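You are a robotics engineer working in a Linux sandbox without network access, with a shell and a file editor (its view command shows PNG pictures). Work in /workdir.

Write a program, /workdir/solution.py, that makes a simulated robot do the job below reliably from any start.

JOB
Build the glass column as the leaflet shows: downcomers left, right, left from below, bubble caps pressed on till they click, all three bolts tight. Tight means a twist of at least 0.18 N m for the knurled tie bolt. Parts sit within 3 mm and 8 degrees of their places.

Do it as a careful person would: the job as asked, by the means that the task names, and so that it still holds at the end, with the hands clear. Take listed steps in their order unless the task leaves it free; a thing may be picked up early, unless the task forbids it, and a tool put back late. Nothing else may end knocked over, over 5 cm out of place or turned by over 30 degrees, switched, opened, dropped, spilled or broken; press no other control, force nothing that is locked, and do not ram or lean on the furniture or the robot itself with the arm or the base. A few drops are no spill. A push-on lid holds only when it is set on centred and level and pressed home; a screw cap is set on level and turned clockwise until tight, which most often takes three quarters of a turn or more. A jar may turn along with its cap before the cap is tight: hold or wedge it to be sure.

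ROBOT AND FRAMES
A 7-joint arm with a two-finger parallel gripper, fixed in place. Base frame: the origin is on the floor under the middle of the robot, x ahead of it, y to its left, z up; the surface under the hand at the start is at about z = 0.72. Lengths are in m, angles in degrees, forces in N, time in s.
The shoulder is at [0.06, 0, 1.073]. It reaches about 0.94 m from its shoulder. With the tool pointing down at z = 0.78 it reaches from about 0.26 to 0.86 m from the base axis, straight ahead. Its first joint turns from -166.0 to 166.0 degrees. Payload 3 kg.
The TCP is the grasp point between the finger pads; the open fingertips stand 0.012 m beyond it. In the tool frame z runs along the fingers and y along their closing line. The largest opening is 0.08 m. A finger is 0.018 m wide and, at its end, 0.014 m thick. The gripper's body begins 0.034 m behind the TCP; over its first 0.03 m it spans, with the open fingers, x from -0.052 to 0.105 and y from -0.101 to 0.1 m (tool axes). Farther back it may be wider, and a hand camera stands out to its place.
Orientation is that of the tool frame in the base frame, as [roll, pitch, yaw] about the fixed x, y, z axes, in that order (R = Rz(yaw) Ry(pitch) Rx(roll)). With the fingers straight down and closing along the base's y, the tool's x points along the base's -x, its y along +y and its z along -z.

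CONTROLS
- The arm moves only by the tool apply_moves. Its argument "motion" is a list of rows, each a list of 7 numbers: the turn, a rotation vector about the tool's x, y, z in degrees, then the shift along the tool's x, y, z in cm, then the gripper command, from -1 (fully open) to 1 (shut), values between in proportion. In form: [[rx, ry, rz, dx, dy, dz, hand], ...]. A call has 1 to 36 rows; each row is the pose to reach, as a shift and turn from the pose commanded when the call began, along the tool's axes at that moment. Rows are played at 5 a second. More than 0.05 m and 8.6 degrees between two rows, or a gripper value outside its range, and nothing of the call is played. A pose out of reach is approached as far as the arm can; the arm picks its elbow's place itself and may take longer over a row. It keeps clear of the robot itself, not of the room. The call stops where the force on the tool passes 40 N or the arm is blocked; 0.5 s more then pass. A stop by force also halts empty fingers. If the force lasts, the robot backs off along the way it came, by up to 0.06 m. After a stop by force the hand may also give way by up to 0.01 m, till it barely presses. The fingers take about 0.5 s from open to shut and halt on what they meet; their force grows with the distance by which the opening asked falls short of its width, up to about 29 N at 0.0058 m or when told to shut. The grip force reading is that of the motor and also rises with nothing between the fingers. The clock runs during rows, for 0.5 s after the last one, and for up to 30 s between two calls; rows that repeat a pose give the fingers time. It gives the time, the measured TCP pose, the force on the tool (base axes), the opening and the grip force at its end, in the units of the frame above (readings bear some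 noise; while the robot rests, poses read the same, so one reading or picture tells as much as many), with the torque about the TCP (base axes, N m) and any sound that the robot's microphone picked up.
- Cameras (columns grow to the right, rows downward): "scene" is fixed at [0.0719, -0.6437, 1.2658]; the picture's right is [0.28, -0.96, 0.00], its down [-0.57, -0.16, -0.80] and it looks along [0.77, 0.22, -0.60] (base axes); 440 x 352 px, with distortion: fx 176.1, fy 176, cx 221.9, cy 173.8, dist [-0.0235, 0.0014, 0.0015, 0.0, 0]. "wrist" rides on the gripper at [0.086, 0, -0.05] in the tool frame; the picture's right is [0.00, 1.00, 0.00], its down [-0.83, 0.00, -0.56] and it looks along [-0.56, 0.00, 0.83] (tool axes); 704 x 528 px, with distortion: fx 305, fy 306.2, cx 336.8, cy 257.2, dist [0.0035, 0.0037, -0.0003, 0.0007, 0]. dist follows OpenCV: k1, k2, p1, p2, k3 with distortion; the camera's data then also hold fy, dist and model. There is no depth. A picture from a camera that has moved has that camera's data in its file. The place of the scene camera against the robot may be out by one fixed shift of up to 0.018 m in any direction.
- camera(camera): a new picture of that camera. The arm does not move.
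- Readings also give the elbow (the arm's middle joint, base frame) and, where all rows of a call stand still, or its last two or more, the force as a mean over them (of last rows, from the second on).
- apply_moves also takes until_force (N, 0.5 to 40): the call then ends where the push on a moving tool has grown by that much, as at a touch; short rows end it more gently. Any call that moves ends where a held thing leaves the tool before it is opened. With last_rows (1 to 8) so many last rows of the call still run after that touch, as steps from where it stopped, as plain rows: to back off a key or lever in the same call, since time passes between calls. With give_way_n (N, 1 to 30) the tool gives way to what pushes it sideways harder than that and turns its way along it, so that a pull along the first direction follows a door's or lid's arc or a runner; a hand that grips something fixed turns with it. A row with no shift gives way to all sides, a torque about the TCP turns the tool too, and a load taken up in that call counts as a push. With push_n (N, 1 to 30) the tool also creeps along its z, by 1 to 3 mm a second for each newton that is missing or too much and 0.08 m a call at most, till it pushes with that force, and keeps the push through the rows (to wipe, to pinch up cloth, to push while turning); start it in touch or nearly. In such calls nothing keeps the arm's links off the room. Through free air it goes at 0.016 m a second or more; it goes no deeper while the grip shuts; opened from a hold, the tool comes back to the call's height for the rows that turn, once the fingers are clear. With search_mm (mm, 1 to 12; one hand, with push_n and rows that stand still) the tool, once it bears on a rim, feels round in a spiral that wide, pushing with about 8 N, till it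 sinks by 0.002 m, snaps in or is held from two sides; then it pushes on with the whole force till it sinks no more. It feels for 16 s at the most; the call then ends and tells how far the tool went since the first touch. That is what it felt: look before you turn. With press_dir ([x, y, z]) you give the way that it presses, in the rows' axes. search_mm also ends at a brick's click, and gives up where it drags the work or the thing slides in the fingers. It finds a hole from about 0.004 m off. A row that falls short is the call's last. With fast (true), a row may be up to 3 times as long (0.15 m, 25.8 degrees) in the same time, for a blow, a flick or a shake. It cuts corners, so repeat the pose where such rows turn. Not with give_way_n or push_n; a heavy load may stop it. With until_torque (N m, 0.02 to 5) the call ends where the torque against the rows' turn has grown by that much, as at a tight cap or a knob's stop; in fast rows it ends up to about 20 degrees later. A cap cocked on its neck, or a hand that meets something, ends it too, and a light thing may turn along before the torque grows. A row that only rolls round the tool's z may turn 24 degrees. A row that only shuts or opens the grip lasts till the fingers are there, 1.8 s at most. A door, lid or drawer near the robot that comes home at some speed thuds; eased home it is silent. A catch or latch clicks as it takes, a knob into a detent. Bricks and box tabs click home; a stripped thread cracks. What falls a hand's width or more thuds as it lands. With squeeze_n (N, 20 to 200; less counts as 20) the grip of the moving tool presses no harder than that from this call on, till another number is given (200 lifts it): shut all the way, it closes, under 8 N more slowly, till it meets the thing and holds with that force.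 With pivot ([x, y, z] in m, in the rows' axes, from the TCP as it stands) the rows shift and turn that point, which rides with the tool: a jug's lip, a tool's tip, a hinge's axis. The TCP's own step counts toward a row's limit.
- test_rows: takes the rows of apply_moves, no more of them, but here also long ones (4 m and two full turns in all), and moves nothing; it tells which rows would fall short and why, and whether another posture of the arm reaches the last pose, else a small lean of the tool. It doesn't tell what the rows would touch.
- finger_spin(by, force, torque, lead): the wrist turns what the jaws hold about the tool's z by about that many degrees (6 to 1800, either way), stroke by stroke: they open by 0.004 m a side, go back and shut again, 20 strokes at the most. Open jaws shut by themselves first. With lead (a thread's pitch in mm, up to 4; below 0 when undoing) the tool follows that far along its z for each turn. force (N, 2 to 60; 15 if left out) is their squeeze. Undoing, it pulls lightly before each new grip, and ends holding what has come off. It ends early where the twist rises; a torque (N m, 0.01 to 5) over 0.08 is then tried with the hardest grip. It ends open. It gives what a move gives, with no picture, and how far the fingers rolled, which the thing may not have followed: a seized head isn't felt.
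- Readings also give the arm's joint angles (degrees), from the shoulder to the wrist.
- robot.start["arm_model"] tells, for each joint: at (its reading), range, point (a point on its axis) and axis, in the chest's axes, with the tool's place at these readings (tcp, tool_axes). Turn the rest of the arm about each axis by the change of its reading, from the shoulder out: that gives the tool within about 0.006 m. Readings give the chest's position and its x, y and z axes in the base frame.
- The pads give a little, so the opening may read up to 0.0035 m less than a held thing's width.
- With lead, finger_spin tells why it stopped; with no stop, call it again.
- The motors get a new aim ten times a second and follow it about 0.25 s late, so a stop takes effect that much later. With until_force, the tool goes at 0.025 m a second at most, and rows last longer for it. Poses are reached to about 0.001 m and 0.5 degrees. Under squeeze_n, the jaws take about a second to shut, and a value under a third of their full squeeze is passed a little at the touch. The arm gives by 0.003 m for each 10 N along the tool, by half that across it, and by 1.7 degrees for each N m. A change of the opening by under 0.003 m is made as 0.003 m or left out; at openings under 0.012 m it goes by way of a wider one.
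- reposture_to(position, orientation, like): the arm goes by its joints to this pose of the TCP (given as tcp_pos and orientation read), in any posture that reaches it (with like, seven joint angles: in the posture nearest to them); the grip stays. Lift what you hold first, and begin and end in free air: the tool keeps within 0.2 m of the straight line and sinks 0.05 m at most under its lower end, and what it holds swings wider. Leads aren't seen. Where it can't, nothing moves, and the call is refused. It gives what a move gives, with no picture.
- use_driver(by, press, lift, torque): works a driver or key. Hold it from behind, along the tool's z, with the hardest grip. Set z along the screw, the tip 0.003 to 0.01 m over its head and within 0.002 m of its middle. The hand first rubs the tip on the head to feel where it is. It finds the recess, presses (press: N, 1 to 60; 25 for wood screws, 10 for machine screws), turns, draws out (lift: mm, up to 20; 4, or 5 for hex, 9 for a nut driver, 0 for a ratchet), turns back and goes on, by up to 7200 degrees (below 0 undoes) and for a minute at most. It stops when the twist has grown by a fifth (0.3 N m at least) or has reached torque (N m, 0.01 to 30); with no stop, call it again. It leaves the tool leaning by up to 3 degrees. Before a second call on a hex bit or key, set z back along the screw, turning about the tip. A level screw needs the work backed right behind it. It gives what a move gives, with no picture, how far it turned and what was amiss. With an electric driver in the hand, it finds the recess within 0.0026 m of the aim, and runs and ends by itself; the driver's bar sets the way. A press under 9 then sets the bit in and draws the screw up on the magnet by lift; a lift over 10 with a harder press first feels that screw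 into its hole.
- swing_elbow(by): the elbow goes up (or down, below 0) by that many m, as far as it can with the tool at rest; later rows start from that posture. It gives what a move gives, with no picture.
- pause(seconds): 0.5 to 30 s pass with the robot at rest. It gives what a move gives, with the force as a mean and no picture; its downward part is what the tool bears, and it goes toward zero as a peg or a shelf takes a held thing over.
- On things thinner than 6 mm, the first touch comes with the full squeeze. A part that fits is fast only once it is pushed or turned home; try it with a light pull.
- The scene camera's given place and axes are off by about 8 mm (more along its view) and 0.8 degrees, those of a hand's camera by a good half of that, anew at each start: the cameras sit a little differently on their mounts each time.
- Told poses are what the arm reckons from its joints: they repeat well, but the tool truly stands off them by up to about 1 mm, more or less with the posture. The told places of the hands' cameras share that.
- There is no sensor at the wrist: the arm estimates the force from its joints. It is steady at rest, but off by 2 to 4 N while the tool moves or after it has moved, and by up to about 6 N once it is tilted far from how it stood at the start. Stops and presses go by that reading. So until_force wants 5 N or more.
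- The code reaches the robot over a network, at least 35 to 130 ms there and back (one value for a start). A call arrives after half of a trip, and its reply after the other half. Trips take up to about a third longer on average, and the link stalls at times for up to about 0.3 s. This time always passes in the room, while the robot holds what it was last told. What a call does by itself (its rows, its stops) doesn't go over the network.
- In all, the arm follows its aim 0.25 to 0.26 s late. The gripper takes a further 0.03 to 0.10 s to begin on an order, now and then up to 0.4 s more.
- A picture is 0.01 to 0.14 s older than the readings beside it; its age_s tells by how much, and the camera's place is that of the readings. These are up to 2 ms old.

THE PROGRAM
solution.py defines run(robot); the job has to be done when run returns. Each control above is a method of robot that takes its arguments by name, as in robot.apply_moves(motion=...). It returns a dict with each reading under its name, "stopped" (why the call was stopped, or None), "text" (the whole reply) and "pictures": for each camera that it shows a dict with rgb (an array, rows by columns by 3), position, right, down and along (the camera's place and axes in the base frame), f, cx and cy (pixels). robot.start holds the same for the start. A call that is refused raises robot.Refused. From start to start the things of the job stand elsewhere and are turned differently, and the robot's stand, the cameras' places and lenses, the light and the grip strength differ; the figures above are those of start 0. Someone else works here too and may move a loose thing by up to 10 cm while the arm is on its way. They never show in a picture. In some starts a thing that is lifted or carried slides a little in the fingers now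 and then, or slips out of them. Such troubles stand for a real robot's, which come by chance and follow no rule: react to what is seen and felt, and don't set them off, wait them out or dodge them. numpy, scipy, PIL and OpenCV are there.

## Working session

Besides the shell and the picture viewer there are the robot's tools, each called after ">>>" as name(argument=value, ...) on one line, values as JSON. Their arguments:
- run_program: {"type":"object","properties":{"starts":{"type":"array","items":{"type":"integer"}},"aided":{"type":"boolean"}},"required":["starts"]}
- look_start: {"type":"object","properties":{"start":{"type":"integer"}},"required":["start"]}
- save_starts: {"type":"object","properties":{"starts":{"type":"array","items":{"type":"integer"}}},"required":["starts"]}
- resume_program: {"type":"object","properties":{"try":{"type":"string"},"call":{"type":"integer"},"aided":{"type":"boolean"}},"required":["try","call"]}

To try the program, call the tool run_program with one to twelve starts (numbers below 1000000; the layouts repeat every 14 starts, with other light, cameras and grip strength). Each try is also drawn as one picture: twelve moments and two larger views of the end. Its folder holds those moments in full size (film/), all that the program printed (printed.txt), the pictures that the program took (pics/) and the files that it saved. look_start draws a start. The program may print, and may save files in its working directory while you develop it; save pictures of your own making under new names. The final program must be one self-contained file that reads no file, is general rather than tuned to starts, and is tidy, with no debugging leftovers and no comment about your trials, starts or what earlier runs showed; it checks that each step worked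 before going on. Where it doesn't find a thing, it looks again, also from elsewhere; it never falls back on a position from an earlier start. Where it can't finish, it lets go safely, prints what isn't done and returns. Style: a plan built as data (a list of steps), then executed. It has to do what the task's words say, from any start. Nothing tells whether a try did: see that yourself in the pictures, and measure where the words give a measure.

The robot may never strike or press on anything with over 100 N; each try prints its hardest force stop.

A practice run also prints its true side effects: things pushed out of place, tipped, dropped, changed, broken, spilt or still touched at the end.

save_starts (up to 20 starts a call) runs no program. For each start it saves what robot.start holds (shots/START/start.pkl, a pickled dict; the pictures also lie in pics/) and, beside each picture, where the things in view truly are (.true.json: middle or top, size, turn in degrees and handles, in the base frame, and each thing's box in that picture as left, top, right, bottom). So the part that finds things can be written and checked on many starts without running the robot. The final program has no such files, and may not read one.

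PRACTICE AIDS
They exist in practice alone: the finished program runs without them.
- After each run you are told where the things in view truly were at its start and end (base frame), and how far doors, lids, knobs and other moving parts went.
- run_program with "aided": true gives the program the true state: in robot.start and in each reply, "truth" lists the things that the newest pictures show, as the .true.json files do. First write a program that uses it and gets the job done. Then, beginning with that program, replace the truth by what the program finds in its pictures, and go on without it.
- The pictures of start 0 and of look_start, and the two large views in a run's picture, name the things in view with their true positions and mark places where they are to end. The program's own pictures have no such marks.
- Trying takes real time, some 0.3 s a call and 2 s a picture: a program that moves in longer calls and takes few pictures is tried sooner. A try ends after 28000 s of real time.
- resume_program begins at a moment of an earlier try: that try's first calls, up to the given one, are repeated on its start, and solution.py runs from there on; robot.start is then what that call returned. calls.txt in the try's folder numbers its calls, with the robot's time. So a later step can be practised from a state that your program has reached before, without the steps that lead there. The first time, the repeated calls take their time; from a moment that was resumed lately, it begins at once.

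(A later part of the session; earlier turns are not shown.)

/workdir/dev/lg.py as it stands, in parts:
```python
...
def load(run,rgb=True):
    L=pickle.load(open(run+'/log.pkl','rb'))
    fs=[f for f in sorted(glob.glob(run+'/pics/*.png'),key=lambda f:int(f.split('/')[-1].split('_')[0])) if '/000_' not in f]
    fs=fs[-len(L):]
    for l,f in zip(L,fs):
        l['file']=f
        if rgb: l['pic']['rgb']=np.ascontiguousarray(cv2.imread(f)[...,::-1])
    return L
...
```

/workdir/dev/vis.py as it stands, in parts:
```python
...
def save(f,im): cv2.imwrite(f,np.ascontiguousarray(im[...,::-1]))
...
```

```bash
cd /workdir; sed -n 505,655p solution.py; sed -n 826,965p solution.py
```

```text
# ---------------------------------------------------------------- finding things

CELL = 0.0015
LOW = 0.024  # the most that a loose thing is above the ground, on a holder or on the foot
FAR = 1.02  # and from the robot


def steepness(view, points, covers=()):
    """How steeply a view looks down on points; 0 where it doesn't show them or one of the covers is in the way."""
    free = view.free.copy()
    for cover in covers:
        cv2.fillConvexPoly(free, cv2.convexHull(view.project(cover).astype(np.int32)), 0)
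    return view.read(cv2.erode(free, None), view.project(points), cv2.INTER_NEAREST) * unit(view.eye - points)[..., 2]


def spots(views, grid, face, count, covers=()):
    """The points of a level grid around which the pictures look most like a face."""
    inner, outer, _, cue = face
    steep, rgb = np.zeros(grid.shape[:2]), np.zeros(grid.shape, np.float32)
    for view in views:
        here = steepness(view, grid, covers)
        rgb[here > steep] = view.colour(grid)[here > steep]
        steep = np.maximum(steep, here)
    lightness, shown = np.log(rgb.mean(-1) + 10), (steep > 0).astype(np.float32)
    tone = {WARM: warmth(rgb) + 0.4 * lightness, LIGHT: lightness, DARK: -lightness}[cue]
    band = max(4, (outer - inner) / 3)
    half = int((outer + band) * MM / CELL)
    x, y = np.mgrid[-half:half + 1, -half:half + 1] * CELL / MM
    off = np.maximum(inner - np.hypot(x, y), np.hypot(x, y) - outer)

    def contrast(quarter):
        masks = [(quarter & zone) / (quarter & zone).sum() for zone in (off <= 0, (off > 0) & (off <= band))]
        shares = [cv2.filter2D(shown, -1, mask) for mask in masks]
        means = [cv2.filter2D(tone * shown, -1, mask) / np.maximum(share, 0.1) for mask, share in zip(masks, shares)]
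        return (means[0] - means[1]) * (np.minimum(*shares) > 0.3)

    merit = np.sort([contrast((x * sx >= 0) & (y * sy >= 0)) for sx in (-1, 1) for sy in (-1, 1)], 0)[:3].mean(0)
    peaks = (merit > 0.02) & (merit == cv2.dilate(merit, np.ones((half * 4 // 3 | 1,) * 2)))
    return list(grid[peaks][np.argsort(-merit[peaks])[:count]])


def views_of(views, point, count, covers=()):
    """The views that show a point, the steepest first."""
    steep = [steepness(view, point + circle(0.012, 6), covers).min() for view in views]
    return [views[k] for k in np.argsort(steep)[::-1][:count] if steep[k] > 0]


def recognise(views, thing, others=()):
    """Fits a rough guess to the views: across the first one, then along its line of sight, then freely."""
    thing = locate(views[:1], thing, [5, 5, 0, 0, 0, 0], 6 + thing.shape.radius / MM / 4, others=others)
    if len(views) > 1:
        sight = unit(views[0].eye - thing.middle)
        directions = np.array([sight, 0.1 * unit(np.cross(sight, views[1].eye - thing.middle))])
        thing = thing.shifted(best_shift(views, thing, directions, 18, others) * MM @ directions)
    for _ in range(2):
        thing = locate(views, thing, [5, 5, 5, 3, 3, 3], pivot=thing.middle, others=others)
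    return thing


def slots(views, cap):
    """How clearly the views show twelve dark slots around a cap's open end."""
    out, total = circle(1, 96), 0
    points = cap.at + (9.9 * out + np.linspace(UP, 6 * UP, 6)[:, None]) * MM @ cap.axes.T
    for view in views:
        facing = np.maximum((unit(view.eye - points) @ cap.axes * out).sum(-1), 0) * view.shows(points)
        lightness = np.log(view.colour(points).mean(-1) + 10)
        total += np.mean(facing * (lightness - np.roll(lightness, 4, 1)) * (out @ [1, 1j, 0]) ** 12)
    return abs(total) / len(views)


def right_way_round(views, cap, others):
    """A cap standing, upside down or lying, as its slots tell: its outline is much the same each way."""
    fits = [cap]
    for tilt, angle in [(0, 0), (180, 0), *product((90, 155), range(0, 360, 30))]:
        guess = cap.turned(yawed(angle) @ rot([0, tilt, 0]) @ cap.axes.T, cap.middle)
        for span in (3, 0):
            guess = locate(views, guess, [3, 3, 2.5, 2, 2, 10], span, pivot=guess.middle, others=others)
        fits.append(guess)
    return max(fits, key=lambda fit: fit.score + 12 * slots(views, fit) - 0.05 * fit.fallen)


def plain(shape):
    """A shape without the edges that depend on how it is turned."""
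    return replace(shape, rings=[ring for ring in shape.rings if not ring[3:]], lines=[])


def standing_at(views, shape, spot, others=()):
    guess = locate(views[:1], Thing(plain(shape), spot - UP * shape.face[2] * MM), [5, 5, 0, 0, 0, 0], 8, others=others)
    guess = replace(guess, shape=shape)
    return recognise(views, best_turn(views[:1], guess, 2), others) if guess.score > 0.2 else guess


def tilted_at(views, board, shape, spot, tilt, others=()):
    """The best fit of a tilted thing that has one of its ends where the first view sees a spot."""
    sight, guesses = spot - views[0].eye, []
    for angle, share in product(range(0, 360, 20 if tilt < 180 else 360), (0.3, 0.75)):
        guess = Thing(plain(shape), spot, yawed(angle) @ rot([0, tilt, 0]))
        for _ in range(2):
            end = guess.point(z=share * shape.height)
            guess = guess.shifted(spot + sight * (end - spot)[2] / sight[2] - end)
            guess = guess.raised(-board.lift(guess))
        guesses.append(locate(views[:2], guess, [5, 5, 3, 3, 3, 8], 25, pivot=guess.middle, others=others))
    fit = replace(recognise(views, max(guesses, key=lambda guess: guess.score), others), shape=shape)
    return recognise(views, best_turn(views, fit, 3), others) if shape is FLANGE else fit


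def find(views, board, shape, count, known):
    """Up to count things of a shape that the views show on or near the board, apart from the known ones."""
    own = board.holders_of.get(shape, [])
    foreign = [holder for holder in board.holders if holder not in own]
    others, found = board.holders + known, []
    covers = [board.leaflet] + [thing.skin for thing in known + foreign if not thing.shape.clear]
    tall = [cover for cover in covers if cover[:, 2].min() > board.frame.at[2] + LOW]

    def vacant(point):
        return norm(point[:2]) < FAR and all(norm((point - thing.middle)[:2]) > thing.shape.radius + 0.003
                                             for thing in known + found + foreign)

    def showing(face):
        return spots(views, board.grid(CELL, 0.13) + UP * face[2] * MM, face, 3 * count + 4, covers)

    def worth_a_look(places):
        return [(spot, near) for spot in places if vacant(spot) and (near := views_of(views, spot, 3, tall))]

    def accept(things):
        for thing in sorted(things, key=lambda thing: -thing.score):
            least = min(shape.evident, 0.48) if thing.fallen else shape.evident
            if len(found) < count and thing.score > least and -0.006 < board.lift(thing) < LOW and vacant(thing.middle):
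                found.append(thing.settled(max(shape.upright, 8)) or thing)

    places = [holder.point(z=shape.face[2] * MM) for holder in own]
    if shape is not BOLT:  # a bolt stands nowhere but in a holder
        places = showing(shape.face) + places
    accept([standing_at(near, shape, spot, others) for spot, near in worth_a_look(places)])
    if len(found) < count:
        places = worth_a_look(places)[:6] + (worth_a_look(showing(shape.flank))[:3] if shape.flank else [])
        accept([tilted_at(near, board, shape, spot, tilt, others) for spot, near in places for tilt in shape.tilts])
    return found


def find_foot(view):
    """The foot as one view shows it, with its front toward the robot, or None."""
    x, y = np.meshgrid(np.arange(0, 1.0, CELL), np.arange(-0.9, 0.9, CELL))
    grid = np.stack([x, y, 0 * x + TABLE - BOARD[0, 2] + FOOT.face[2] * MM], -1)
    feet = [standing_at([view], FOOT, spot) for spot in spots([view], grid, FOOT.face, 8)]
    foot = max(feet, key=lambda foot: foot.score, default=None)
    if foot and foot.score > FOOT.evident:
        return replace(foot, axes=yawed(bearing(foot.at) + wrap(foot.yaw - bearing(foot.at), 180)))
    return None




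@dataclass(frozen=True, order=True)
class Style:
    """A way to hold a part: how far up its axis and beside it, the hand leaning from the axis and twisted about its own."""
    penalty: float
    lean: float
    height: float
    twist: float = 0.0
    aside: float = 0.0


def styles_for(thing, goal):
    """The ways to hold a thing for a goal, the best first. If it is only to be laid elsewhere, any hold will do."""
    shape, styles = thing.shape, []
    most = 90 if thing.fallen else shape.grip[2]
    for lean in range(-most, most + 1, 5):
        dip = 0.005 * (np.cos(np.radians(lean)) - 1) + 0.009 * abs(np.sin(np.radians(lean)))  # of leaning fingertips
        styles.append(Style(abs(abs(lean) - goal.tilt) / 8, lean, shape.grip[1] * MM + (0 if thing.fallen else dip)))
    if thing.fallen and goal.fallen and shape.tilts[0] == 90:
        for side in (-90, 90):
            styles += [Style(1 + 4 * bool(aside), 90, shape.height / 2, side, aside) for aside in (0, -0.007, 0.007)]
            styles += [Style(4, side, share * shape.height) for share in (0, 0.15, 0.5, 1)]
    return sorted(styles)


class Room:
    """The things that the hand has to keep clear of, each as if it reached down to the table."""

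    def __init__(self, arm, board, things):
        self.arm, self.board = arm, board
        points = np.vstack([board.leaflet] + [thing.skin for thing in board.holders + things])
        points = points[np.argsort(-points[:, 2])]
        self.tops = points[np.unique(np.rint(points[:, :2] / 0.002), axis=0, return_index=True)[1]]
        points = np.vstack([self.tops - UP * drop for drop in np.arange(0, 0.3, 0.02)])
        self.points = points[points[:, 2] > board.frame.at[2]]

    def gaps(self, pose, opening, held=None, below=0.02):
        """The distances of the near points and of the ground from the hand, what it holds and the forearm."""
        boxes = np.array(finger_boxes(opening) + HAND)
        lowest = pose.at + corners(boxes).reshape(-1, 3) @ pose.axes.T
        local = pose.local(self.points)
        local = local[(norm(local[:, :2]) < 0.14) & (self.points[:, 2] > lowest[:, 2].min() - below)]
        gaps = [norm(np.maximum(np.maximum(boxes[:, :1] - local, local - boxes[:, 1:]), 0)).min(0)]
        wrist, axle = self.arm.wrist(pose)
        housing = np.linspace(wrist, wrist + 0.09 * axle, 4)
        forearm = np.vstack([housing + self.arm.forearm(pose) * up for up in (0, 0.06, 0.12)] + [pose.point(z=-0.207) + 0.03 * axle])
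        tall = self.tops[self.tops[:, 2] > forearm[:, 2].min() - 0.1]
        gaps += [lowest[:, 2] - self.board.ground(lowest), norm(tall - forearm[:, None]).min(0) - GIRTH]
        if held:
            local, shape = held.carried_by(pose).local(self.points), held.shape
            gaps.append(np.maximum(norm(local[:, :2]) - shape.extent, abs(local[:, 2] - shape.height / 2) - shape.height / 2))
        return np.concatenate(gaps)

    def clear(self, poses, opening, held=None, margin=0.01):
        return all(self.gaps(pose, opening, held).min() > margin for pose in poses)

    def route(self, start, end, opening, held=None):
        """Waypoints straight up, across at the lowest safe height, and straight down."""
        near = norm((end.at - start.at)[:2]) < 0.01
        over, hanging = [start, end], start.at[2] - held.carried_by(start).skin[:, 2].min() if held else 0.012
        lowest = 0 if near else self.board.frame.at[2] + HEADROOM + hanging
        for height in max(start.at[2], end.at[2], lowest) + np.arange(0, 0.4, 0.015):
            over = [self.arm.lifted(pose, height) for pose in over]
            if self.clear(self.arm.between(*over, 0.012, 6), opening, held, 0.004 if near else 0.012):
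                return [*over, end]
        raise Trouble("there is no clear way for the hand")

    def grasp(self, thing, angle, style):
        """The tool's pose to hold a thing in some style, from an angle about the thing's axis."""
        axes = thing.axes @ attitude(angle, style.lean) @ yawed(style.twist)
        pose = Pose(thing.point(z=style.height) + axes @ [style.aside, 0, -PAD], axes)
        tips = pose.at + corners(finger_boxes(open_for(thing, pose))).reshape(-1, 3) @ axes.T
        ground = max(self.board.ground(thing.top), thing.skin[:, 2].min())
        return pose.raised(np.clip(ground + 0.0015 - tips[:, 2].min(), 0, 0.006))

    def cost(self, pose, opening):
        """How awkward a pose is; infinite where the hand can't be."""
        if not self.arm.reaches(pose) or pose.axes[2, 2] > -0.45:
            return np.inf
        gaps = self.gaps(pose, opening, below=0.001)
        if gaps.min() < 0.001:
            return np.inf
        strain = (60 * max(self.arm.stretch(pose) - 0.97, 0) + 20 * max(pose.axes[2, 2] + 0.7, 0)
                  + 10 * abs(pose.axes[2, 1]) + abs(self.arm.roll(pose)) / 2000)
        return np.log1p(np.exp(2 - gaps / 0.003).sum()) + (0.002 / gaps.min()) ** 2 + strain

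    def transfer(self, thing, goal):
        """The tool's best poses to take a thing and to put it at a goal, or None."""
        if thing.flipped.tilt < 40:
            return self.transfer(thing.flipped, goal.flipped) if goal.fallen else None
        shape, least, best = thing.shape, np.inf, None
        first = bearing(-UP @ thing.axes) if thing.tilt > 10 else 0
        period = 1 if thing.fallen or goal.fallen else shape.period or 1
        if goal.fallen:
            goal = goal.spun(bearing(-UP @ goal.axes) - first)
        for step, style in product((15, 5), styles_for(thing, goal)):
            if style.penalty > least or (step == 5 and (least < 7 or thing.fallen)):
                continue
            angles = np.arange(0, 360, step)
            takes, puts = ([self.grasp(place, first + angle, style) for angle in angles] for place in (thing, goal))
            costs = [np.array([self.cost(pose, open_for(thing, takes[0])) for pose in poses]) for poses in (takes, puts)]
            rolls = [np.array([self.arm.roll(pose) for pose in poses]) for poses in (takes, puts)]
            swing = abs(rolls[0] - self.arm.roll(self.arm.aim))[:, None] + 1.5 * abs(rolls[0][:, None] - rolls[1])
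            total = costs[0][:, None] + costs[1] + swing / 2000 + style.penalty
            total[(angles[:, None] - angles) % period != 0] = np.inf
            take, put = np.unravel_index(total.argmin(), total.shape)
            if total[take, put] < least:
                least, best = total[take, put], (takes[take], puts[put])
        return best

    def second_view(self, first, opening):
        """A pose near the first from which the camera sees the same place from another direction."""
        ahead, aside = -unit(level(first.axes[:, 0])), unit(level(first.axes[:, 1]))
        for shift in (0.07 * ahead, 0.06 * aside, -0.06 * aside, 0.035 * ahead, -0.05 * ahead):
            pose = first.shifted(shift + 0.02 * UP)
            if self.arm.reaches(pose) and self.clear(self.arm.between(first, pose, 0.012), opening, margin=0.004):
                return pose
        return first.raised(0.1)

    def free_places(self, thing):
        """A thing as it would lie in the open within easy reach, pointing one way or another; the roomiest places first.

        One that is upside down is tipped only so far that it falls on its side, or else just moved.
        """
        tilts = [max(thing.shape.tilts[0], thing.tilt - (73 if thing.shape is THERMOMETER else 62))] + [180] * (thing.tilt > 170)
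        grid = self.board.grid(0.03, 0).reshape(-1, 3)
        flat = np.ptp(self.board.ground(grid[:, None] + circle(0.035, 8)), axis=1) == 0
        grid = grid[flat & (norm((grid - self.arm.shoulder)[:, :2]) < 0.74)]
        roomiest = grid[np.argsort(-cKDTree(self.tops[:, :2]).query(grid[:, :2])[0])][:3]
        for tilt, spot, angle in product(tilts, roomiest, range(0, 360, 45)):
            place = Thing(thing.shape, thing.at, yawed(angle) @ rot([0, tilt, 0]))
            place = place.shifted(spot - place.middle)
            yield place.raised(-self.board.lift(place))


# ---------------------------------------------------------------- the job

STOCK = {FLANGE: 1, PLATE: 3, BOLT: 3, GLASS: 4, THERMOMETER: 1, DOWNCOMER: 3, CAP: 3}
STACKED = (GLASS, PLATE, FLANGE)
```

```bash
cd /workdir; sed -n 330,503p solution.py; echo -----; cat dev/hook.py; ls dev; diff -r src /tmp/src_044 && echo src-same; nproc
```

```text
        padded = np.resize(flat, (len(flat) // 1024 + 1, 1024, 2))
        values = cv2.remap(image, padded, None, method).reshape(-1, *image.shape[2:])
        return values[:len(flat)].reshape(*pixels.shape[:-1], *image.shape[2:])

    def colour(self, points):
        return self.read(self.rgb, self.project(points))

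    def shows(self, points):
        return self.read(self.free, self.project(points), cv2.INTER_NEAREST) > 0


def warmth(rgb):
    return (rgb[..., 0] - rgb[..., 2]) / (abs(rgb.mean(-1)) + 10)


def inside(shape, points, margin=0.15):
    """Which points (mm, in the shape's frame) lie in its body."""
    radius, z = np.hypot(points[..., 0], points[..., 1]), points[..., 2]
    return np.any([(radius > (inner + margin if inner else -1)) & (radius < outer - margin)
                   & (z > low - 0.01) & (z < high - 0.01) for inner, outer, low, high in shape.drums], 0)


def outline(thing, view, others=()):
    """The edges of a thing that a view shows: points (m, its own frame), tangents, outward directions, cues."""
    shape, eye = thing.shape, (view.eye - thing.at) @ thing.axes / MM
    edges = []
    for radius, z, cue, *centre in shape.rings:
        out = circle(1, int(16 + 2 * radius))
        edges.append((out * radius + [*(centre or (0, 0)), z], np.cross(UP, out), out, cue))
    for radius, low, high, cue in shape.sides:
        if norm(eye[:2]) > 2 * radius:
            for sign in (-1, 1):
                out = toward(bearing(eye) + sign * np.degrees(np.arccos(radius / norm(eye[:2]))))
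                edges.append((out * radius + np.linspace(UP * low, UP * high, int(5 + (high - low) / 5)), UP, out, cue))
    for start, end, cue in shape.lines:
        along = unit(np.subtract(end, start))
        count = int(np.clip(norm(np.subtract(end, start)) / 3, 12, 32))
        edges.append((np.linspace(start, end, count)[1:-1], along, np.cross(along, UP), cue))
    points, tangents, outs = (np.vstack([np.broadcast_to(edge[k], edge[0].shape) for edge in edges]) for k in range(3))
    cues = np.concatenate([np.full(len(edge[0]), edge[3]) for edge in edges])
    rays = points[:, None] + unit(eye - points)[:, None] * np.geomspace(0.6, 70, 36)[:, None]
    seen = view.shows(thing.at + points * MM @ thing.axes.T)
    for other in (thing, *others):
        if not other.shape.clear and norm(other.middle - thing.middle) < 0.06 + thing.shape.height / 2:
            seen &= ~inside(other.shape, ((thing.at - other.at) / MM + rays @ thing.axes.T) @ other.axes).any(1)
    return points[seen] * MM, tangents[seen], outs[seen], cues[seen]


def edge_pixels(thing, view, points, tangents, outs):
    """Where edges fall in the picture, and their outward normals there."""
    pixels, ahead, beyond = (view.project(thing.at + (points + 1e-4 * step) @ thing.axes.T) for step in (0, tangents, outs))
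    normals = unit(ahead - pixels)[:, ::-1] * [1, -1]
    return pixels, normals * np.where(((beyond - pixels) * normals).sum(1) < 0, -1, 1)[:, None]


def edge_profiles(view, pixels, normals, cues, reach):
    """Along each normal, in half pixels: the strength of an edge there, and whether it is of the expected kind."""
    offsets = np.arange(-2 * np.ceil(reach) - 4, 2 * np.ceil(reach) + 5) / 2
    rgb = view.read(view.rgb, pixels[:, None] + offsets[:, None] * normals[:, None], cv2.INTER_CUBIC)
    strength = norm(rgb[:, 4:-2] - rgb[:, 2:-4])
    lighter = (rgb[:, 2:-4] - rgb[:, 4:-2]).sum(-1)
    warmer = warmth(rgb[:, :-6]) - warmth(rgb[:, 6:])
    fitting = np.choose(cues[:, None], [True, lighter < 0, lighter > 0, warmer > 0.07, warmer < -0.07])
    return offsets[3:-3], strength, fitting


def nearest_edges(view, pixels, normals, cues, reach):
    """How far along each normal the picture has the edge; nan where it has none."""
    offsets, strength, fitting = edge_profiles(view, pixels, normals, cues, reach)
    before, here, after = strength[:, :-2], strength[:, 1:-1], strength[:, 2:]
    peaks = (here >= after) & (here > before) & (here > 4) & fitting[:, 1:-1]
    merit = peaks * np.sqrt(here) * np.exp(-(offsets[1:-1] / reach) ** 2)
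    best = np.arange(len(pixels)), merit.argmax(1)
    fraction = (before[best] - after[best]) / np.minimum(before[best] - 2 * here[best] + after[best], -1e-6) / 4
    return np.where(merit[best] > 0, offsets[1:-1][best[1]] + fraction, np.nan)


def adjust(views, pose_of, spread, reaches=(3, 2, 2), start=None, others=()):
    """Fits the parameters of pose_of (prior: zero, give or take spread) to the edges in the views.

    Returns them and the thing, scored by the share of its edges that the pictures bear out.
    """
    spread = np.array(spread, float)
    values = np.zeros(len(spread)) if start is None else np.array(start, float)
    free, score = np.flatnonzero(spread), 0.0
    for reach in reaches:
        slopes, misses = [], []
        for view in views:
            thing = pose_of(values)
            points, tangents, outs, cues = outline(thing, view, others)
            if len(points) < 8:
                continue
            pixels, normals = edge_pixels(thing, view, points, tangents, outs)
            grain = max(1.0, view.picture["f"] * 0.55 * MM / norm(thing.top - view.eye))
            misses.append(nearest_edges(view, pixels, normals, cues, reach * grain) / grain)
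            columns = []
            for nudge in np.eye(len(values))[free] * 0.01:
                moved = pose_of(values + nudge)
                columns.append(((view.project(moved.at + points @ moved.axes.T) - pixels) * normals).sum(1) / 0.01)
            slopes.append(np.transpose(columns) / grain)
        if not misses:
            break
        slopes, misses = np.vstack(slopes), np.concatenate(misses)
        found, misses, step = ~np.isnan(misses), np.nan_to_num(misses), np.zeros(len(free))
        for _ in range(8):
            weighted = slopes.T * found / (1 + ((misses - slopes @ step) / (reach / 4)) ** 2)
            step = np.linalg.solve(weighted @ slopes + np.diag(spread[free] ** -2),
                                   weighted @ misses - values[free] / spread[free] ** 2)
        values[free] += step
        score = float(np.mean(found & (abs(misses - slopes @ step) < 1.0)))
    return values, replace(pose_of(values), score=score)


def best_shift(views, thing, directions, span, others=()):
    """The shift (mm along two directions, up to span) at which a thing's edges match the pictures best."""
    steps = np.linspace(-span, span, 2 * int(np.clip(span * 2, 6, 25)) + 1)
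    shifts = np.stack(np.meshgrid(steps, steps), -1).reshape(-1, 2)
    merit = np.zeros(len(shifts))
    for view in views:
        points, tangents, outs, cues = outline(thing, view, others)
        if len(points) < 8:
            continue
        pixels, normals = edge_pixels(thing, view, points, tangents, outs)
        local, moves = (thing.at + points @ thing.axes.T - view.eye) @ view.axes, shifts * MM @ directions @ view.axes
        along = ((local[:, :2] * normals).sum(1) + moves[:, :2] @ normals.T) / np.maximum(local[:, 2] + moves[:, 2:], 0.02)
        along = view.picture["f"] * (along - along[len(shifts) // 2])
        offsets, strength, fitting = edge_profiles(view, pixels, normals, cues, abs(along).max() + 1)
        strength = (strength * fitting)[np.arange(len(points)), np.rint((along - offsets[0]) * 2).astype(int)]
        merit += (strength / (strength + 15)).sum(1)
    return shifts[np.argmax(merit - 1e-6 * norm(shifts))]


def best_turn(views, thing, reach, others=()):
    """A thing turned about its own axis to where its holes, corners or marks match the pictures best."""
    marks = replace(thing.shape, rings=[ring for ring in thing.shape.rings if ring[3:]], sides=[])

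    def merit(angle):
        turned, total = replace(thing.spun(angle), shape=marks), 0.0
        for view in views:
            points, tangents, outs, cues = outline(turned, view, others)
            if len(points):
                _, strength, fitting = edge_profiles(view, *edge_pixels(turned, view, points, tangents, outs), cues, reach)
                strength = np.minimum((strength * fitting).max(1), np.median((strength * fitting).max(1)))
                total += ((strength - 5) / (strength + 15)).sum()
        return total

    return thing.spun(max(np.arange(0, thing.shape.period, 4), key=merit, default=0))


def displaced(thing, frame, pivot, change):
    """A thing shifted (mm) along and turned (degrees) about the axes of a frame at a pivot."""
    return thing.turned(rot(frame @ change[3:]), pivot).shifted(frame @ change[:3] * MM)


def locate(views, thing, spread, span=0, frame=np.eye(3), pivot=None, others=()):
    """Refines a thing's pose; spread tells how far it may be off in shift (mm) and turn (degrees)."""
    pivot = thing.at if pivot is None else pivot
    start = np.zeros(6)
    if span:
        loosest = np.argsort(spread[:3])[1:]
        start[loosest] = best_shift(views, thing, frame.T[loosest], span, others)
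    return adjust(views, lambda change: displaced(thing, frame, pivot, change), spread, start=start, others=others)[1]


def calibrate(views, foot):
    """The camera's mount and the foot's pose that best explain several views of the foot."""
    def pose_of(values):
        for view in views:
            view.mount(values[:6])
        return displaced(foot, np.eye(3), foot.at, values[6:])

    values, foot = adjust(views, pose_of, [5, 5, 5, 0.6, 0.6, 0.6, 8, 8, 2, 0, 0, 3], (24, 18, 12, 8, 5, 3, 2, 2))
    return values[:6], foot

-----


# ================= development aids
import pickle, base64, time
np.set_printoptions(suppress=True,precision=2,linewidth=250)
_K={'stopped','text','time_s','tcp_pos','orientation','wrist_force','moment','width','finger_force','joint angles','elbow','chest position','chest axes','pictures','truth',"joints allow a turn about the tool's z of",'mean force','arm_model','stops so far'}
class Spy:
    def __init__(s,r):
        global SPY; SPY=s; s.r=r; s.Refused=r.Refused; s.log=[]; s.n=0; s.moves=[]; s.off=np.zeros(3); s.cps={}
        s.start=r.start if 'tcp_pos' in r.start else r.pause(seconds=.5); s.n+='tcp_pos' not in r.start
        s.o=s.start; s.truth=r.start.get('truth') or []; s.b=None
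    def apply_moves(s,**k):
        s.n+=1; o=s.o=s.r.apply_moves(**k)
        s.moves.append((s.n,k,{a:b for a,b in o.items() if a not in('pictures','truth','text')}))
        x={a:b for a,b in o.items() if a not in _K and not a.startswith('stopped in')}
        if (o['stopped'] and 'asked' not in o['stopped']) or (x and x!={'heard':'snap'}): print('   ! call',s.n,o['stopped'],x,o['tcp_pos'],o['wrist_force'],o['width'])
        return o
    def camera(s,**k):
        s.n+=1; o=s.r.camera(**k); s.truth=o.get('truth') or []; h=s.b and s.b.held
        s.log.append(dict(name='%d'%s.n,n=s.n,pic={a:b for a,b in o['pictures']['wrist'].items() if a!='rgb'},truth=s.truth,o={a:b for a,b in s.o.items() if a not in('pictures','truth')},mount=s.b and s.b.arm.mount,lens=s.b.arm.lens,held=h and _pack(h),off=s.off))
        pickle.dump(s.log,open('log.pkl','wb')); return o
    def __getattr__(s,n):
        def f(**k):
            s.n+=1; p=s.o; o=s.o=getattr(s.r,n)(**k); print('    .',s.n,'0s',n,p['joint angles'][2],o['joint angles'][2],(np.array(o['tcp_pos'])-p['tcp_pos'])*1000,wrap(np.array(o['orientation'])-p['orientation']),p['width'],o['width'],o['stopped']); return o
        return f
def _fmt(x):
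    if isinstance(x,Thing):
        t='%s%s s%d t%.1f'%(x.shape.name[:4],(x.at*1000).round(1).tolist(),x.score*100,x.tilt)
        c=x.middle+(x.axes[:,0]*{'flange':.013,'foot':.005}.get(x.shape.name,0))-SPY.off
        T=[q for q in SPY.truth if x.shape.name in q['name']]
        if T:
            q=min(T,key=lambda q:norm(c-q['centre'])); t+=' err%s T%d'%(((c-q['centre'])*1000).round(1).tolist(),q['tilt'])
            if x.shape.period or x.shape is BOLT: t+=' y%.0f/%.0f'%(x.yaw,q['yaw'])
        return t.replace(', ',',')+';'
    if isinstance(x,Pose): return 'h%.0f l%.0f'%(wrap(bearing(x.axes[:,1])-90),np.degrees(np.arcsin(-x.axes[2,0])))
    return '%.2f'%x if isinstance(x,float) else str(x)
def trace(*a):
    if a[0]=='mount':
        SPY.off=min((a[2].at-level(p,.732) for p in [[.64,.11]]+[yawed(-45)@[.64,y,0] for y in(.16,.11,.01)]),key=norm); a+=(SPY.off*1000,)
    if SPY.log: SPY.log[-1]['name']+=' '+a[0]
    print('    .',SPY.n,'%.0fs'%SPY.o['time_s'],*map(_fmt,a))
def _pack(t): return (t.shape.name,t.at,t.axes,t.score)
def _unpack(p): return Thing(globals()[p[0].upper()],*p[1:])
def checkpoint(b,plan):
    extra={k:pickle.loads(pickle.dumps(v)) for k,v in vars(b).items() if k not in('arm','board','built','loose','held','taken_from')}
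    SPY.cps[SPY.n]=dict(n=SPY.n,left=len(plan),next=plan and plan[0][0],mount=b.arm.mount,lens=b.arm.lens,off=SPY.off,opening=b.arm.opening,board=_pack(b.board.frame),built={k:_pack(t) for k,t in b.built.items()},loose=[_pack(t) for t in b.loose],extra=extra)
    pickle.dump(SPY.cps,open('cps.pkl','wb')); pickle.dump(SPY.moves,open('moves.pkl','wb')); pickle.dump(SPY.log,open('log.pkl','wb'))
def resumed(b,plan):
    SPY.b=b
    if RESUME:
        c=min(pickle.loads(base64.b64decode(RESUME)),key=lambda c:norm(b.arm.pose.at-c.get('tcp',0))); SPY.n+=c['n']; SPY.off=c['off']
        b.arm.mount=c['mount']; b.arm.lens=c['lens']; b.arm.opening=c['opening']; b.board=Board(_unpack(c['board'])); b.built={k:_unpack(t) for k,t in c['built'].items()}; b.loose=[_unpack(t) for t in c['loose']]; vars(b).update(c['extra'])
        plan=plan[[p[0] for p in plan].index(c['next']):]
    return plan[:STEPS]
_run=run
def run(robot):
    import sys,traceback
    out=sys.stdout; sys.stdout=open('trace.txt','w',buffering=1)
    try: _run(robot)
    except Exception: traceback.print_exc(file=sys.stdout)
    finally:
        sys.stdout.close(); sys.stdout=out; pickle.dump(SPY.moves,open('moves.pkl','wb'))
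        L=open('trace.txt').read().splitlines()
        print(' |'.join([l[1:100] for l in L[:-1] if l.startswith('  ') and l.strip() and not l.startswith('    .') and not 'call' in l][-24:]+[L[-1][:40]]))
cal.pkl
cal0.py
common.py
doubt.py
drop.py
ed.py
hook.py
layouts.py
lg.py
lib0.py
lib1.py
mont.py
moved.py
multi.py
mv.py
pc.py
pr.sh
rp.py
slides.py
st.py
t_big.py
t_cal.py
t_cap.py
t_cap2.py
t_cap3.py
t_dbg.py
t_dim.py
t_ex.py
t_find.py
t_held.py
t_ih.py
t_ih2.py
t_ih3.py
t_ly.py
t_mc.py
t_mc2.py
t_miss.py
t_plan.py
t_shape.py
t_sv.py
tq.py
tr.py
turn.py
vis.py
src-same
2
```

```bash
cd /workdir; cat dev/drop.py; echo ----; cat dev/lg.py; echo ----; cat dev/ed.py; echo ----; sed -n '/^def run/,$p' src/g_job.py; echo ----; cat dev/t_sv.py | head -30
```

```text
# ---- drop test
_take=Builder.take; _done=set()
def _dropping(self,thing,grasp):
    _take(self,thing,grasp); arm=self.arm; k=len(self.built)
    rng=np.random.default_rng(int(abs(arm.mount[0])*1e4)+k)
    if k in _done or rng.uniform()>DROP.get(thing.shape.name,0): _done.add(k); return
    _done.add(k); h=rng.uniform(*HEIGHT); p=grasp.raised(h).shifted(toward(rng.uniform(0,360))*rng.uniform(*SIDE)*(thing.shape is not BOLT))
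    arm.go(p.turned(rot(toward(rng.uniform(0,360))*TILT),p.at),step=.015); arm.grip(arm.width+.008); arm.play([arm.aim]*4); arm.grip(SHUT); arm.look()
    T=sorted((q for q in SPY.truth if thing.shape.name in q['name']),key=lambda q:norm(thing.middle-q['centre']))
    print('  DROP %s h%.0f'%(thing.shape.name[:5],h*1000),T and '%.0fmm T%d'%(norm(thing.middle-T[0]['centre'])*1000,T[0]['tilt']))
    raise Trouble('')
Builder.take=_dropping
----
import pickle,glob,sys,cv2,numpy as np
def load(run,rgb=True):
    L=pickle.load(open(run+'/log.pkl','rb'))
    fs=[f for f in sorted(glob.glob(run+'/pics/*.png'),key=lambda f:int(f.split('/')[-1].split('_')[0])) if '/000_' not in f]
    fs=fs[-len(L):]
    for l,f in zip(L,fs):
        l['file']=f
        if rgb: l['pic']['rgb']=np.ascontiguousarray(cv2.imread(f)[...,::-1])
    return L
if __name__=='__main__':
    print(' '.join(l['file'] for l in load(sys.argv[1],0) if any(k in l['name'] for k in sys.argv[2:])))
----
import glob
def sub(f,a,b):
    f=glob.glob(f'/workdir/src/{f}_*.py')[0] if len(f)==1 else f
    s=open(f).read(); assert s.count(a)==1,(f,s.count(a),a[:60]); open(f,'w').write(s.replace(a,b))
def span(f,a,z,b):
    """replace from a up to (not including) z"""
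    f=glob.glob(f'/workdir/src/{f}_*.py')[0] if len(f)==1 else f
    s=open(f).read(); assert s.count(a)==1,(f,s.count(a),a[:60]); i=s.index(a); j=s.index(z,i+1) if z else len(s); open(f,'w').write(s[:i]+b+s[j:])
----
def run(robot):
    robot = Spy(robot)  # dev
    builder, plan = Builder(robot), make_plan()
    plan = resumed(builder, plan)  # dev
    while plan and attempt(builder, plan[0]):
        plan.pop(0)
        checkpoint(builder, plan)  # dev
    builder.arm.play(builder.arm.between(builder.arm.aim, builder.arm.aim.raised(0.08)))
    print("not done: " + ", ".join(title for title, _, _ in plan) if plan else "the column is built")
----
"""t_sv.py RUN... : offline survey (first one of each run)"""
from common import *
import common, time
def survey_views(r,k=0):
    L=load('../runs/'+r,0); i=[i for i,l in enumerate(L) if 'survey' in l['name']][k]; S=L[i-9:i+1]
    for l in S: l['pic']['rgb']=np.ascontiguousarray(cv2.imread(l['file'])[...,::-1])
    T={}
    for l in L[max(i-9,0):i+1]:
        for t in l['truth']: T[(t['name'],tuple(np.round(t['centre'],2)))]=t
    return [mkview(l,l['mount']) for l in S],list(T.values()),S[-1]['off']
if __name__=='__main__':
  for r in sys.argv[1:]:
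    V,T,off=survey_views(r); b=builder_at(r,'find the parts'); B=b.board; foot=B.frame; known=[replace(foot,shape=plain(FOOT))]; t0=time.time(); out=[]
    T+=[dict(name='bolt',centre=h.at-off+UP*.089) for h in B.holders_of[BOLT]]
    D=[]; s0=common.standing_at; t0_=common.tilted_at
    def s1(*a,**k): D.append(s0(*a,**k)); return D[-1]
    def t1(*a,**k): D.append(t0_(*a,**k)); return D[-1]
    common.standing_at,common.tilted_at=s1,t1
    for sh,n in STOCK.items():
        D.clear(); F=common.find(V,B,sh,n,known); known+=F
        def err(f): return min(norm(np.array(t['centre'])+off-f.middle-(sh is FLANGE)*toward(foot.yaw)*.013) for t in T if sh.name in t['name'])*1000
        out.append(sh.name[:3]+' '+' '.join('%d'%(f.score*100)+('/%.0f'%err(f) if err(f)>3.5 else '') for f in F)+('' if len(F)==n else ' MISS')+' x%d'%max([0]+[d.score*100 for d in D if err(d)>8]))
    common.standing_at,common.tilted_at=s0,t0_
    print(r[-3:],' | '.join(out),'%.0fs'%(time.time()-t0),flush=True)
```

```bash
cd /workdir; cat dev/common.py; python - <<'E'
import glob,os
from PIL import Image, ImageDraw
run='049_start5308'
fs=sorted(glob.glob(f'/workdir/runs/{run}/pics/*_wrist.png'),key=lambda f:int(os.path.basename(f).split('_')[0]))[1:]
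rows=[l.split() for l in open(f'/workdir/runs/{run}/calls.txt') if 'camera' in l]
print(len(fs),len(rows))
k=[i for i,r in enumerate(rows) if float(r[1])>555][0]
print([(i,r[0],r[1]) for i,r in enumerate(rows)][k:k+22])
import json
idx=[i for i in range(k,k+40) if json.load(open(fs[i][:-3]+'json'))['position'][2]>1.0][:14]
print(idx)
n=len(fs)
sel=[n-24+j for j in (0,1,4,5,6,9)]
im=Image.new('RGB',(3*528,2*396))
for j,i in enumerate(sel):
    t=Image.open(fs[i]).convert('RGB').resize((528,396),Image.LANCZOS); ImageDraw.Draw(t).text((4,4),str(i),fill=(255,0,0)); im.paste(t,(j%3*528,j//3*396))
im.save('/tmp/s.png')
E
```

```text
import glob,pickle,os,sys,json
import numpy as np
for f in sorted(glob.glob('/workdir/src/[a-y]_*.py')): exec(compile(open(f).read(),f,'exec'))
from lg import load
from vis import save
np.set_printoptions(suppress=True,precision=2,linewidth=200)
LENS=np.array([.086,0,-.05])
def mkview(l,m=np.zeros(6)):
    o=l['o']; v=View(l['pic'],LENS if l.get('lens') is None else l['lens'],m,Pose(np.array(o['tcp_pos']),Rotation.from_euler('xyz',o['orientation'],degrees=True).as_matrix()),o['width']); v.tcp,v.tool=v.pose.at,v.pose.axes; v.l=l; return v
def kit_of(s):
    s%=14
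    if s in(0,13): return level(yawed(-45)@[.64,.16,0],.732),-45
    if s==2: return level(yawed(-45)@[.64,.11,0],.732),-45
    if s in(6,8,9): return level(yawed(-45)@[.64,.01,0],.732),-45
    return np.array([.64,.11,.732]),0
def startno(r): return int(r.rstrip('/').split('start')[-1])
def overlay(v,things,size=400,pad=1.25,others=(),label=''):
    uv=[];cu=[]
    for t in things:
        P,T,O,C=outline(t,v,others); uv.append(v.project(t.at+P@t.axes.T)); cu.append(C)
    uv=np.vstack(uv); cu=np.concatenate(cu)
    if len(uv)==0: return np.zeros((size,size,3),np.uint8)
    c=(uv.min(0)+uv.max(0))/2; h=max(22,(uv.max(0)-uv.min(0)).max()/2*pad); s=size/2/h
    M=np.array([[-s,0,size/2+s*c[0]],[0,-s,size/2+s*c[1]]])
    im=cv2.warpAffine(v.picture['rgb'],M,(size,size),flags=cv2.INTER_CUBIC)
    for p,k in zip(uv@M[:,:2].T+M[:,2],cu): cv2.circle(im,(int(p[0]*16),int(p[1]*16)),20,[(0,255,0),(0,80,255),(255,255,0),(255,0,0),(0,255,255)][k],-1,cv2.LINE_AA,4)
    cv2.putText(im,label,(3,14),0,.45,(255,0,255)); return im
def grid(ims,cols):
    ims=ims+[ims[0]*0]*(-len(ims)%cols)
    return np.vstack([np.hstack(ims[i:i+cols]) for i in range(0,len(ims),cols)])
def builder_at(run,title):
    class R: pass
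    r=R(); r.start=pickle.load(open('/workdir/shots/0/start.pkl','rb')); b=Builder(r)
    c=[c for c in pickle.load(open(f'/workdir/runs/{run}/cps.pkl','rb')).values() if c['next']==title][0]
    U=lambda p:Thing(globals()[p[0].upper()],*p[1:])
    b.arm.mount=c['mount']; b.arm.lens=c['lens']; b.board=Board(U(c['board'])); b.built={k:U(t) for k,t in c['built'].items()}; b.loose=[U(t) for t in c['loose']]; vars(b).update(c['extra']); return b
def hl(x,yaw=0): return 'none' if x is None else 'h%.0f l%.0f'%(wrap(bearing(x.axes[:,1])-90-yaw),np.degrees(np.arcsin(-x.axes[2,0])))
def trace(*a): pass
245 245
[(119, '395', '557.0'), (120, '403', '571.6'), (121, '405', '572.9'), (122, '407', '576.6'), (123, '409', '578.0'), (124, '414', '584.6'), (125, '420', '596.0'), (126, '422', '598.4'), (127, '424', '602.4'), (128, '427', '608.6'), (129, '429', '610.5'), (130, '431', '612.3'), (131, '433', '614.1'), (132, '435', '616.0'), (133, '437', '617.4'), (134, '439', '619.1'), (135, '442', '626.9'), (136, '444', '629.5'), (137, '446', '634.1'), (138, '449', '640.5'), (139, '451', '643.0'), (140, '453', '644.9')]
[119, 120, 121, 122, 124, 125, 126, 127, 128, 129, 130, 131, 132, 133]
```

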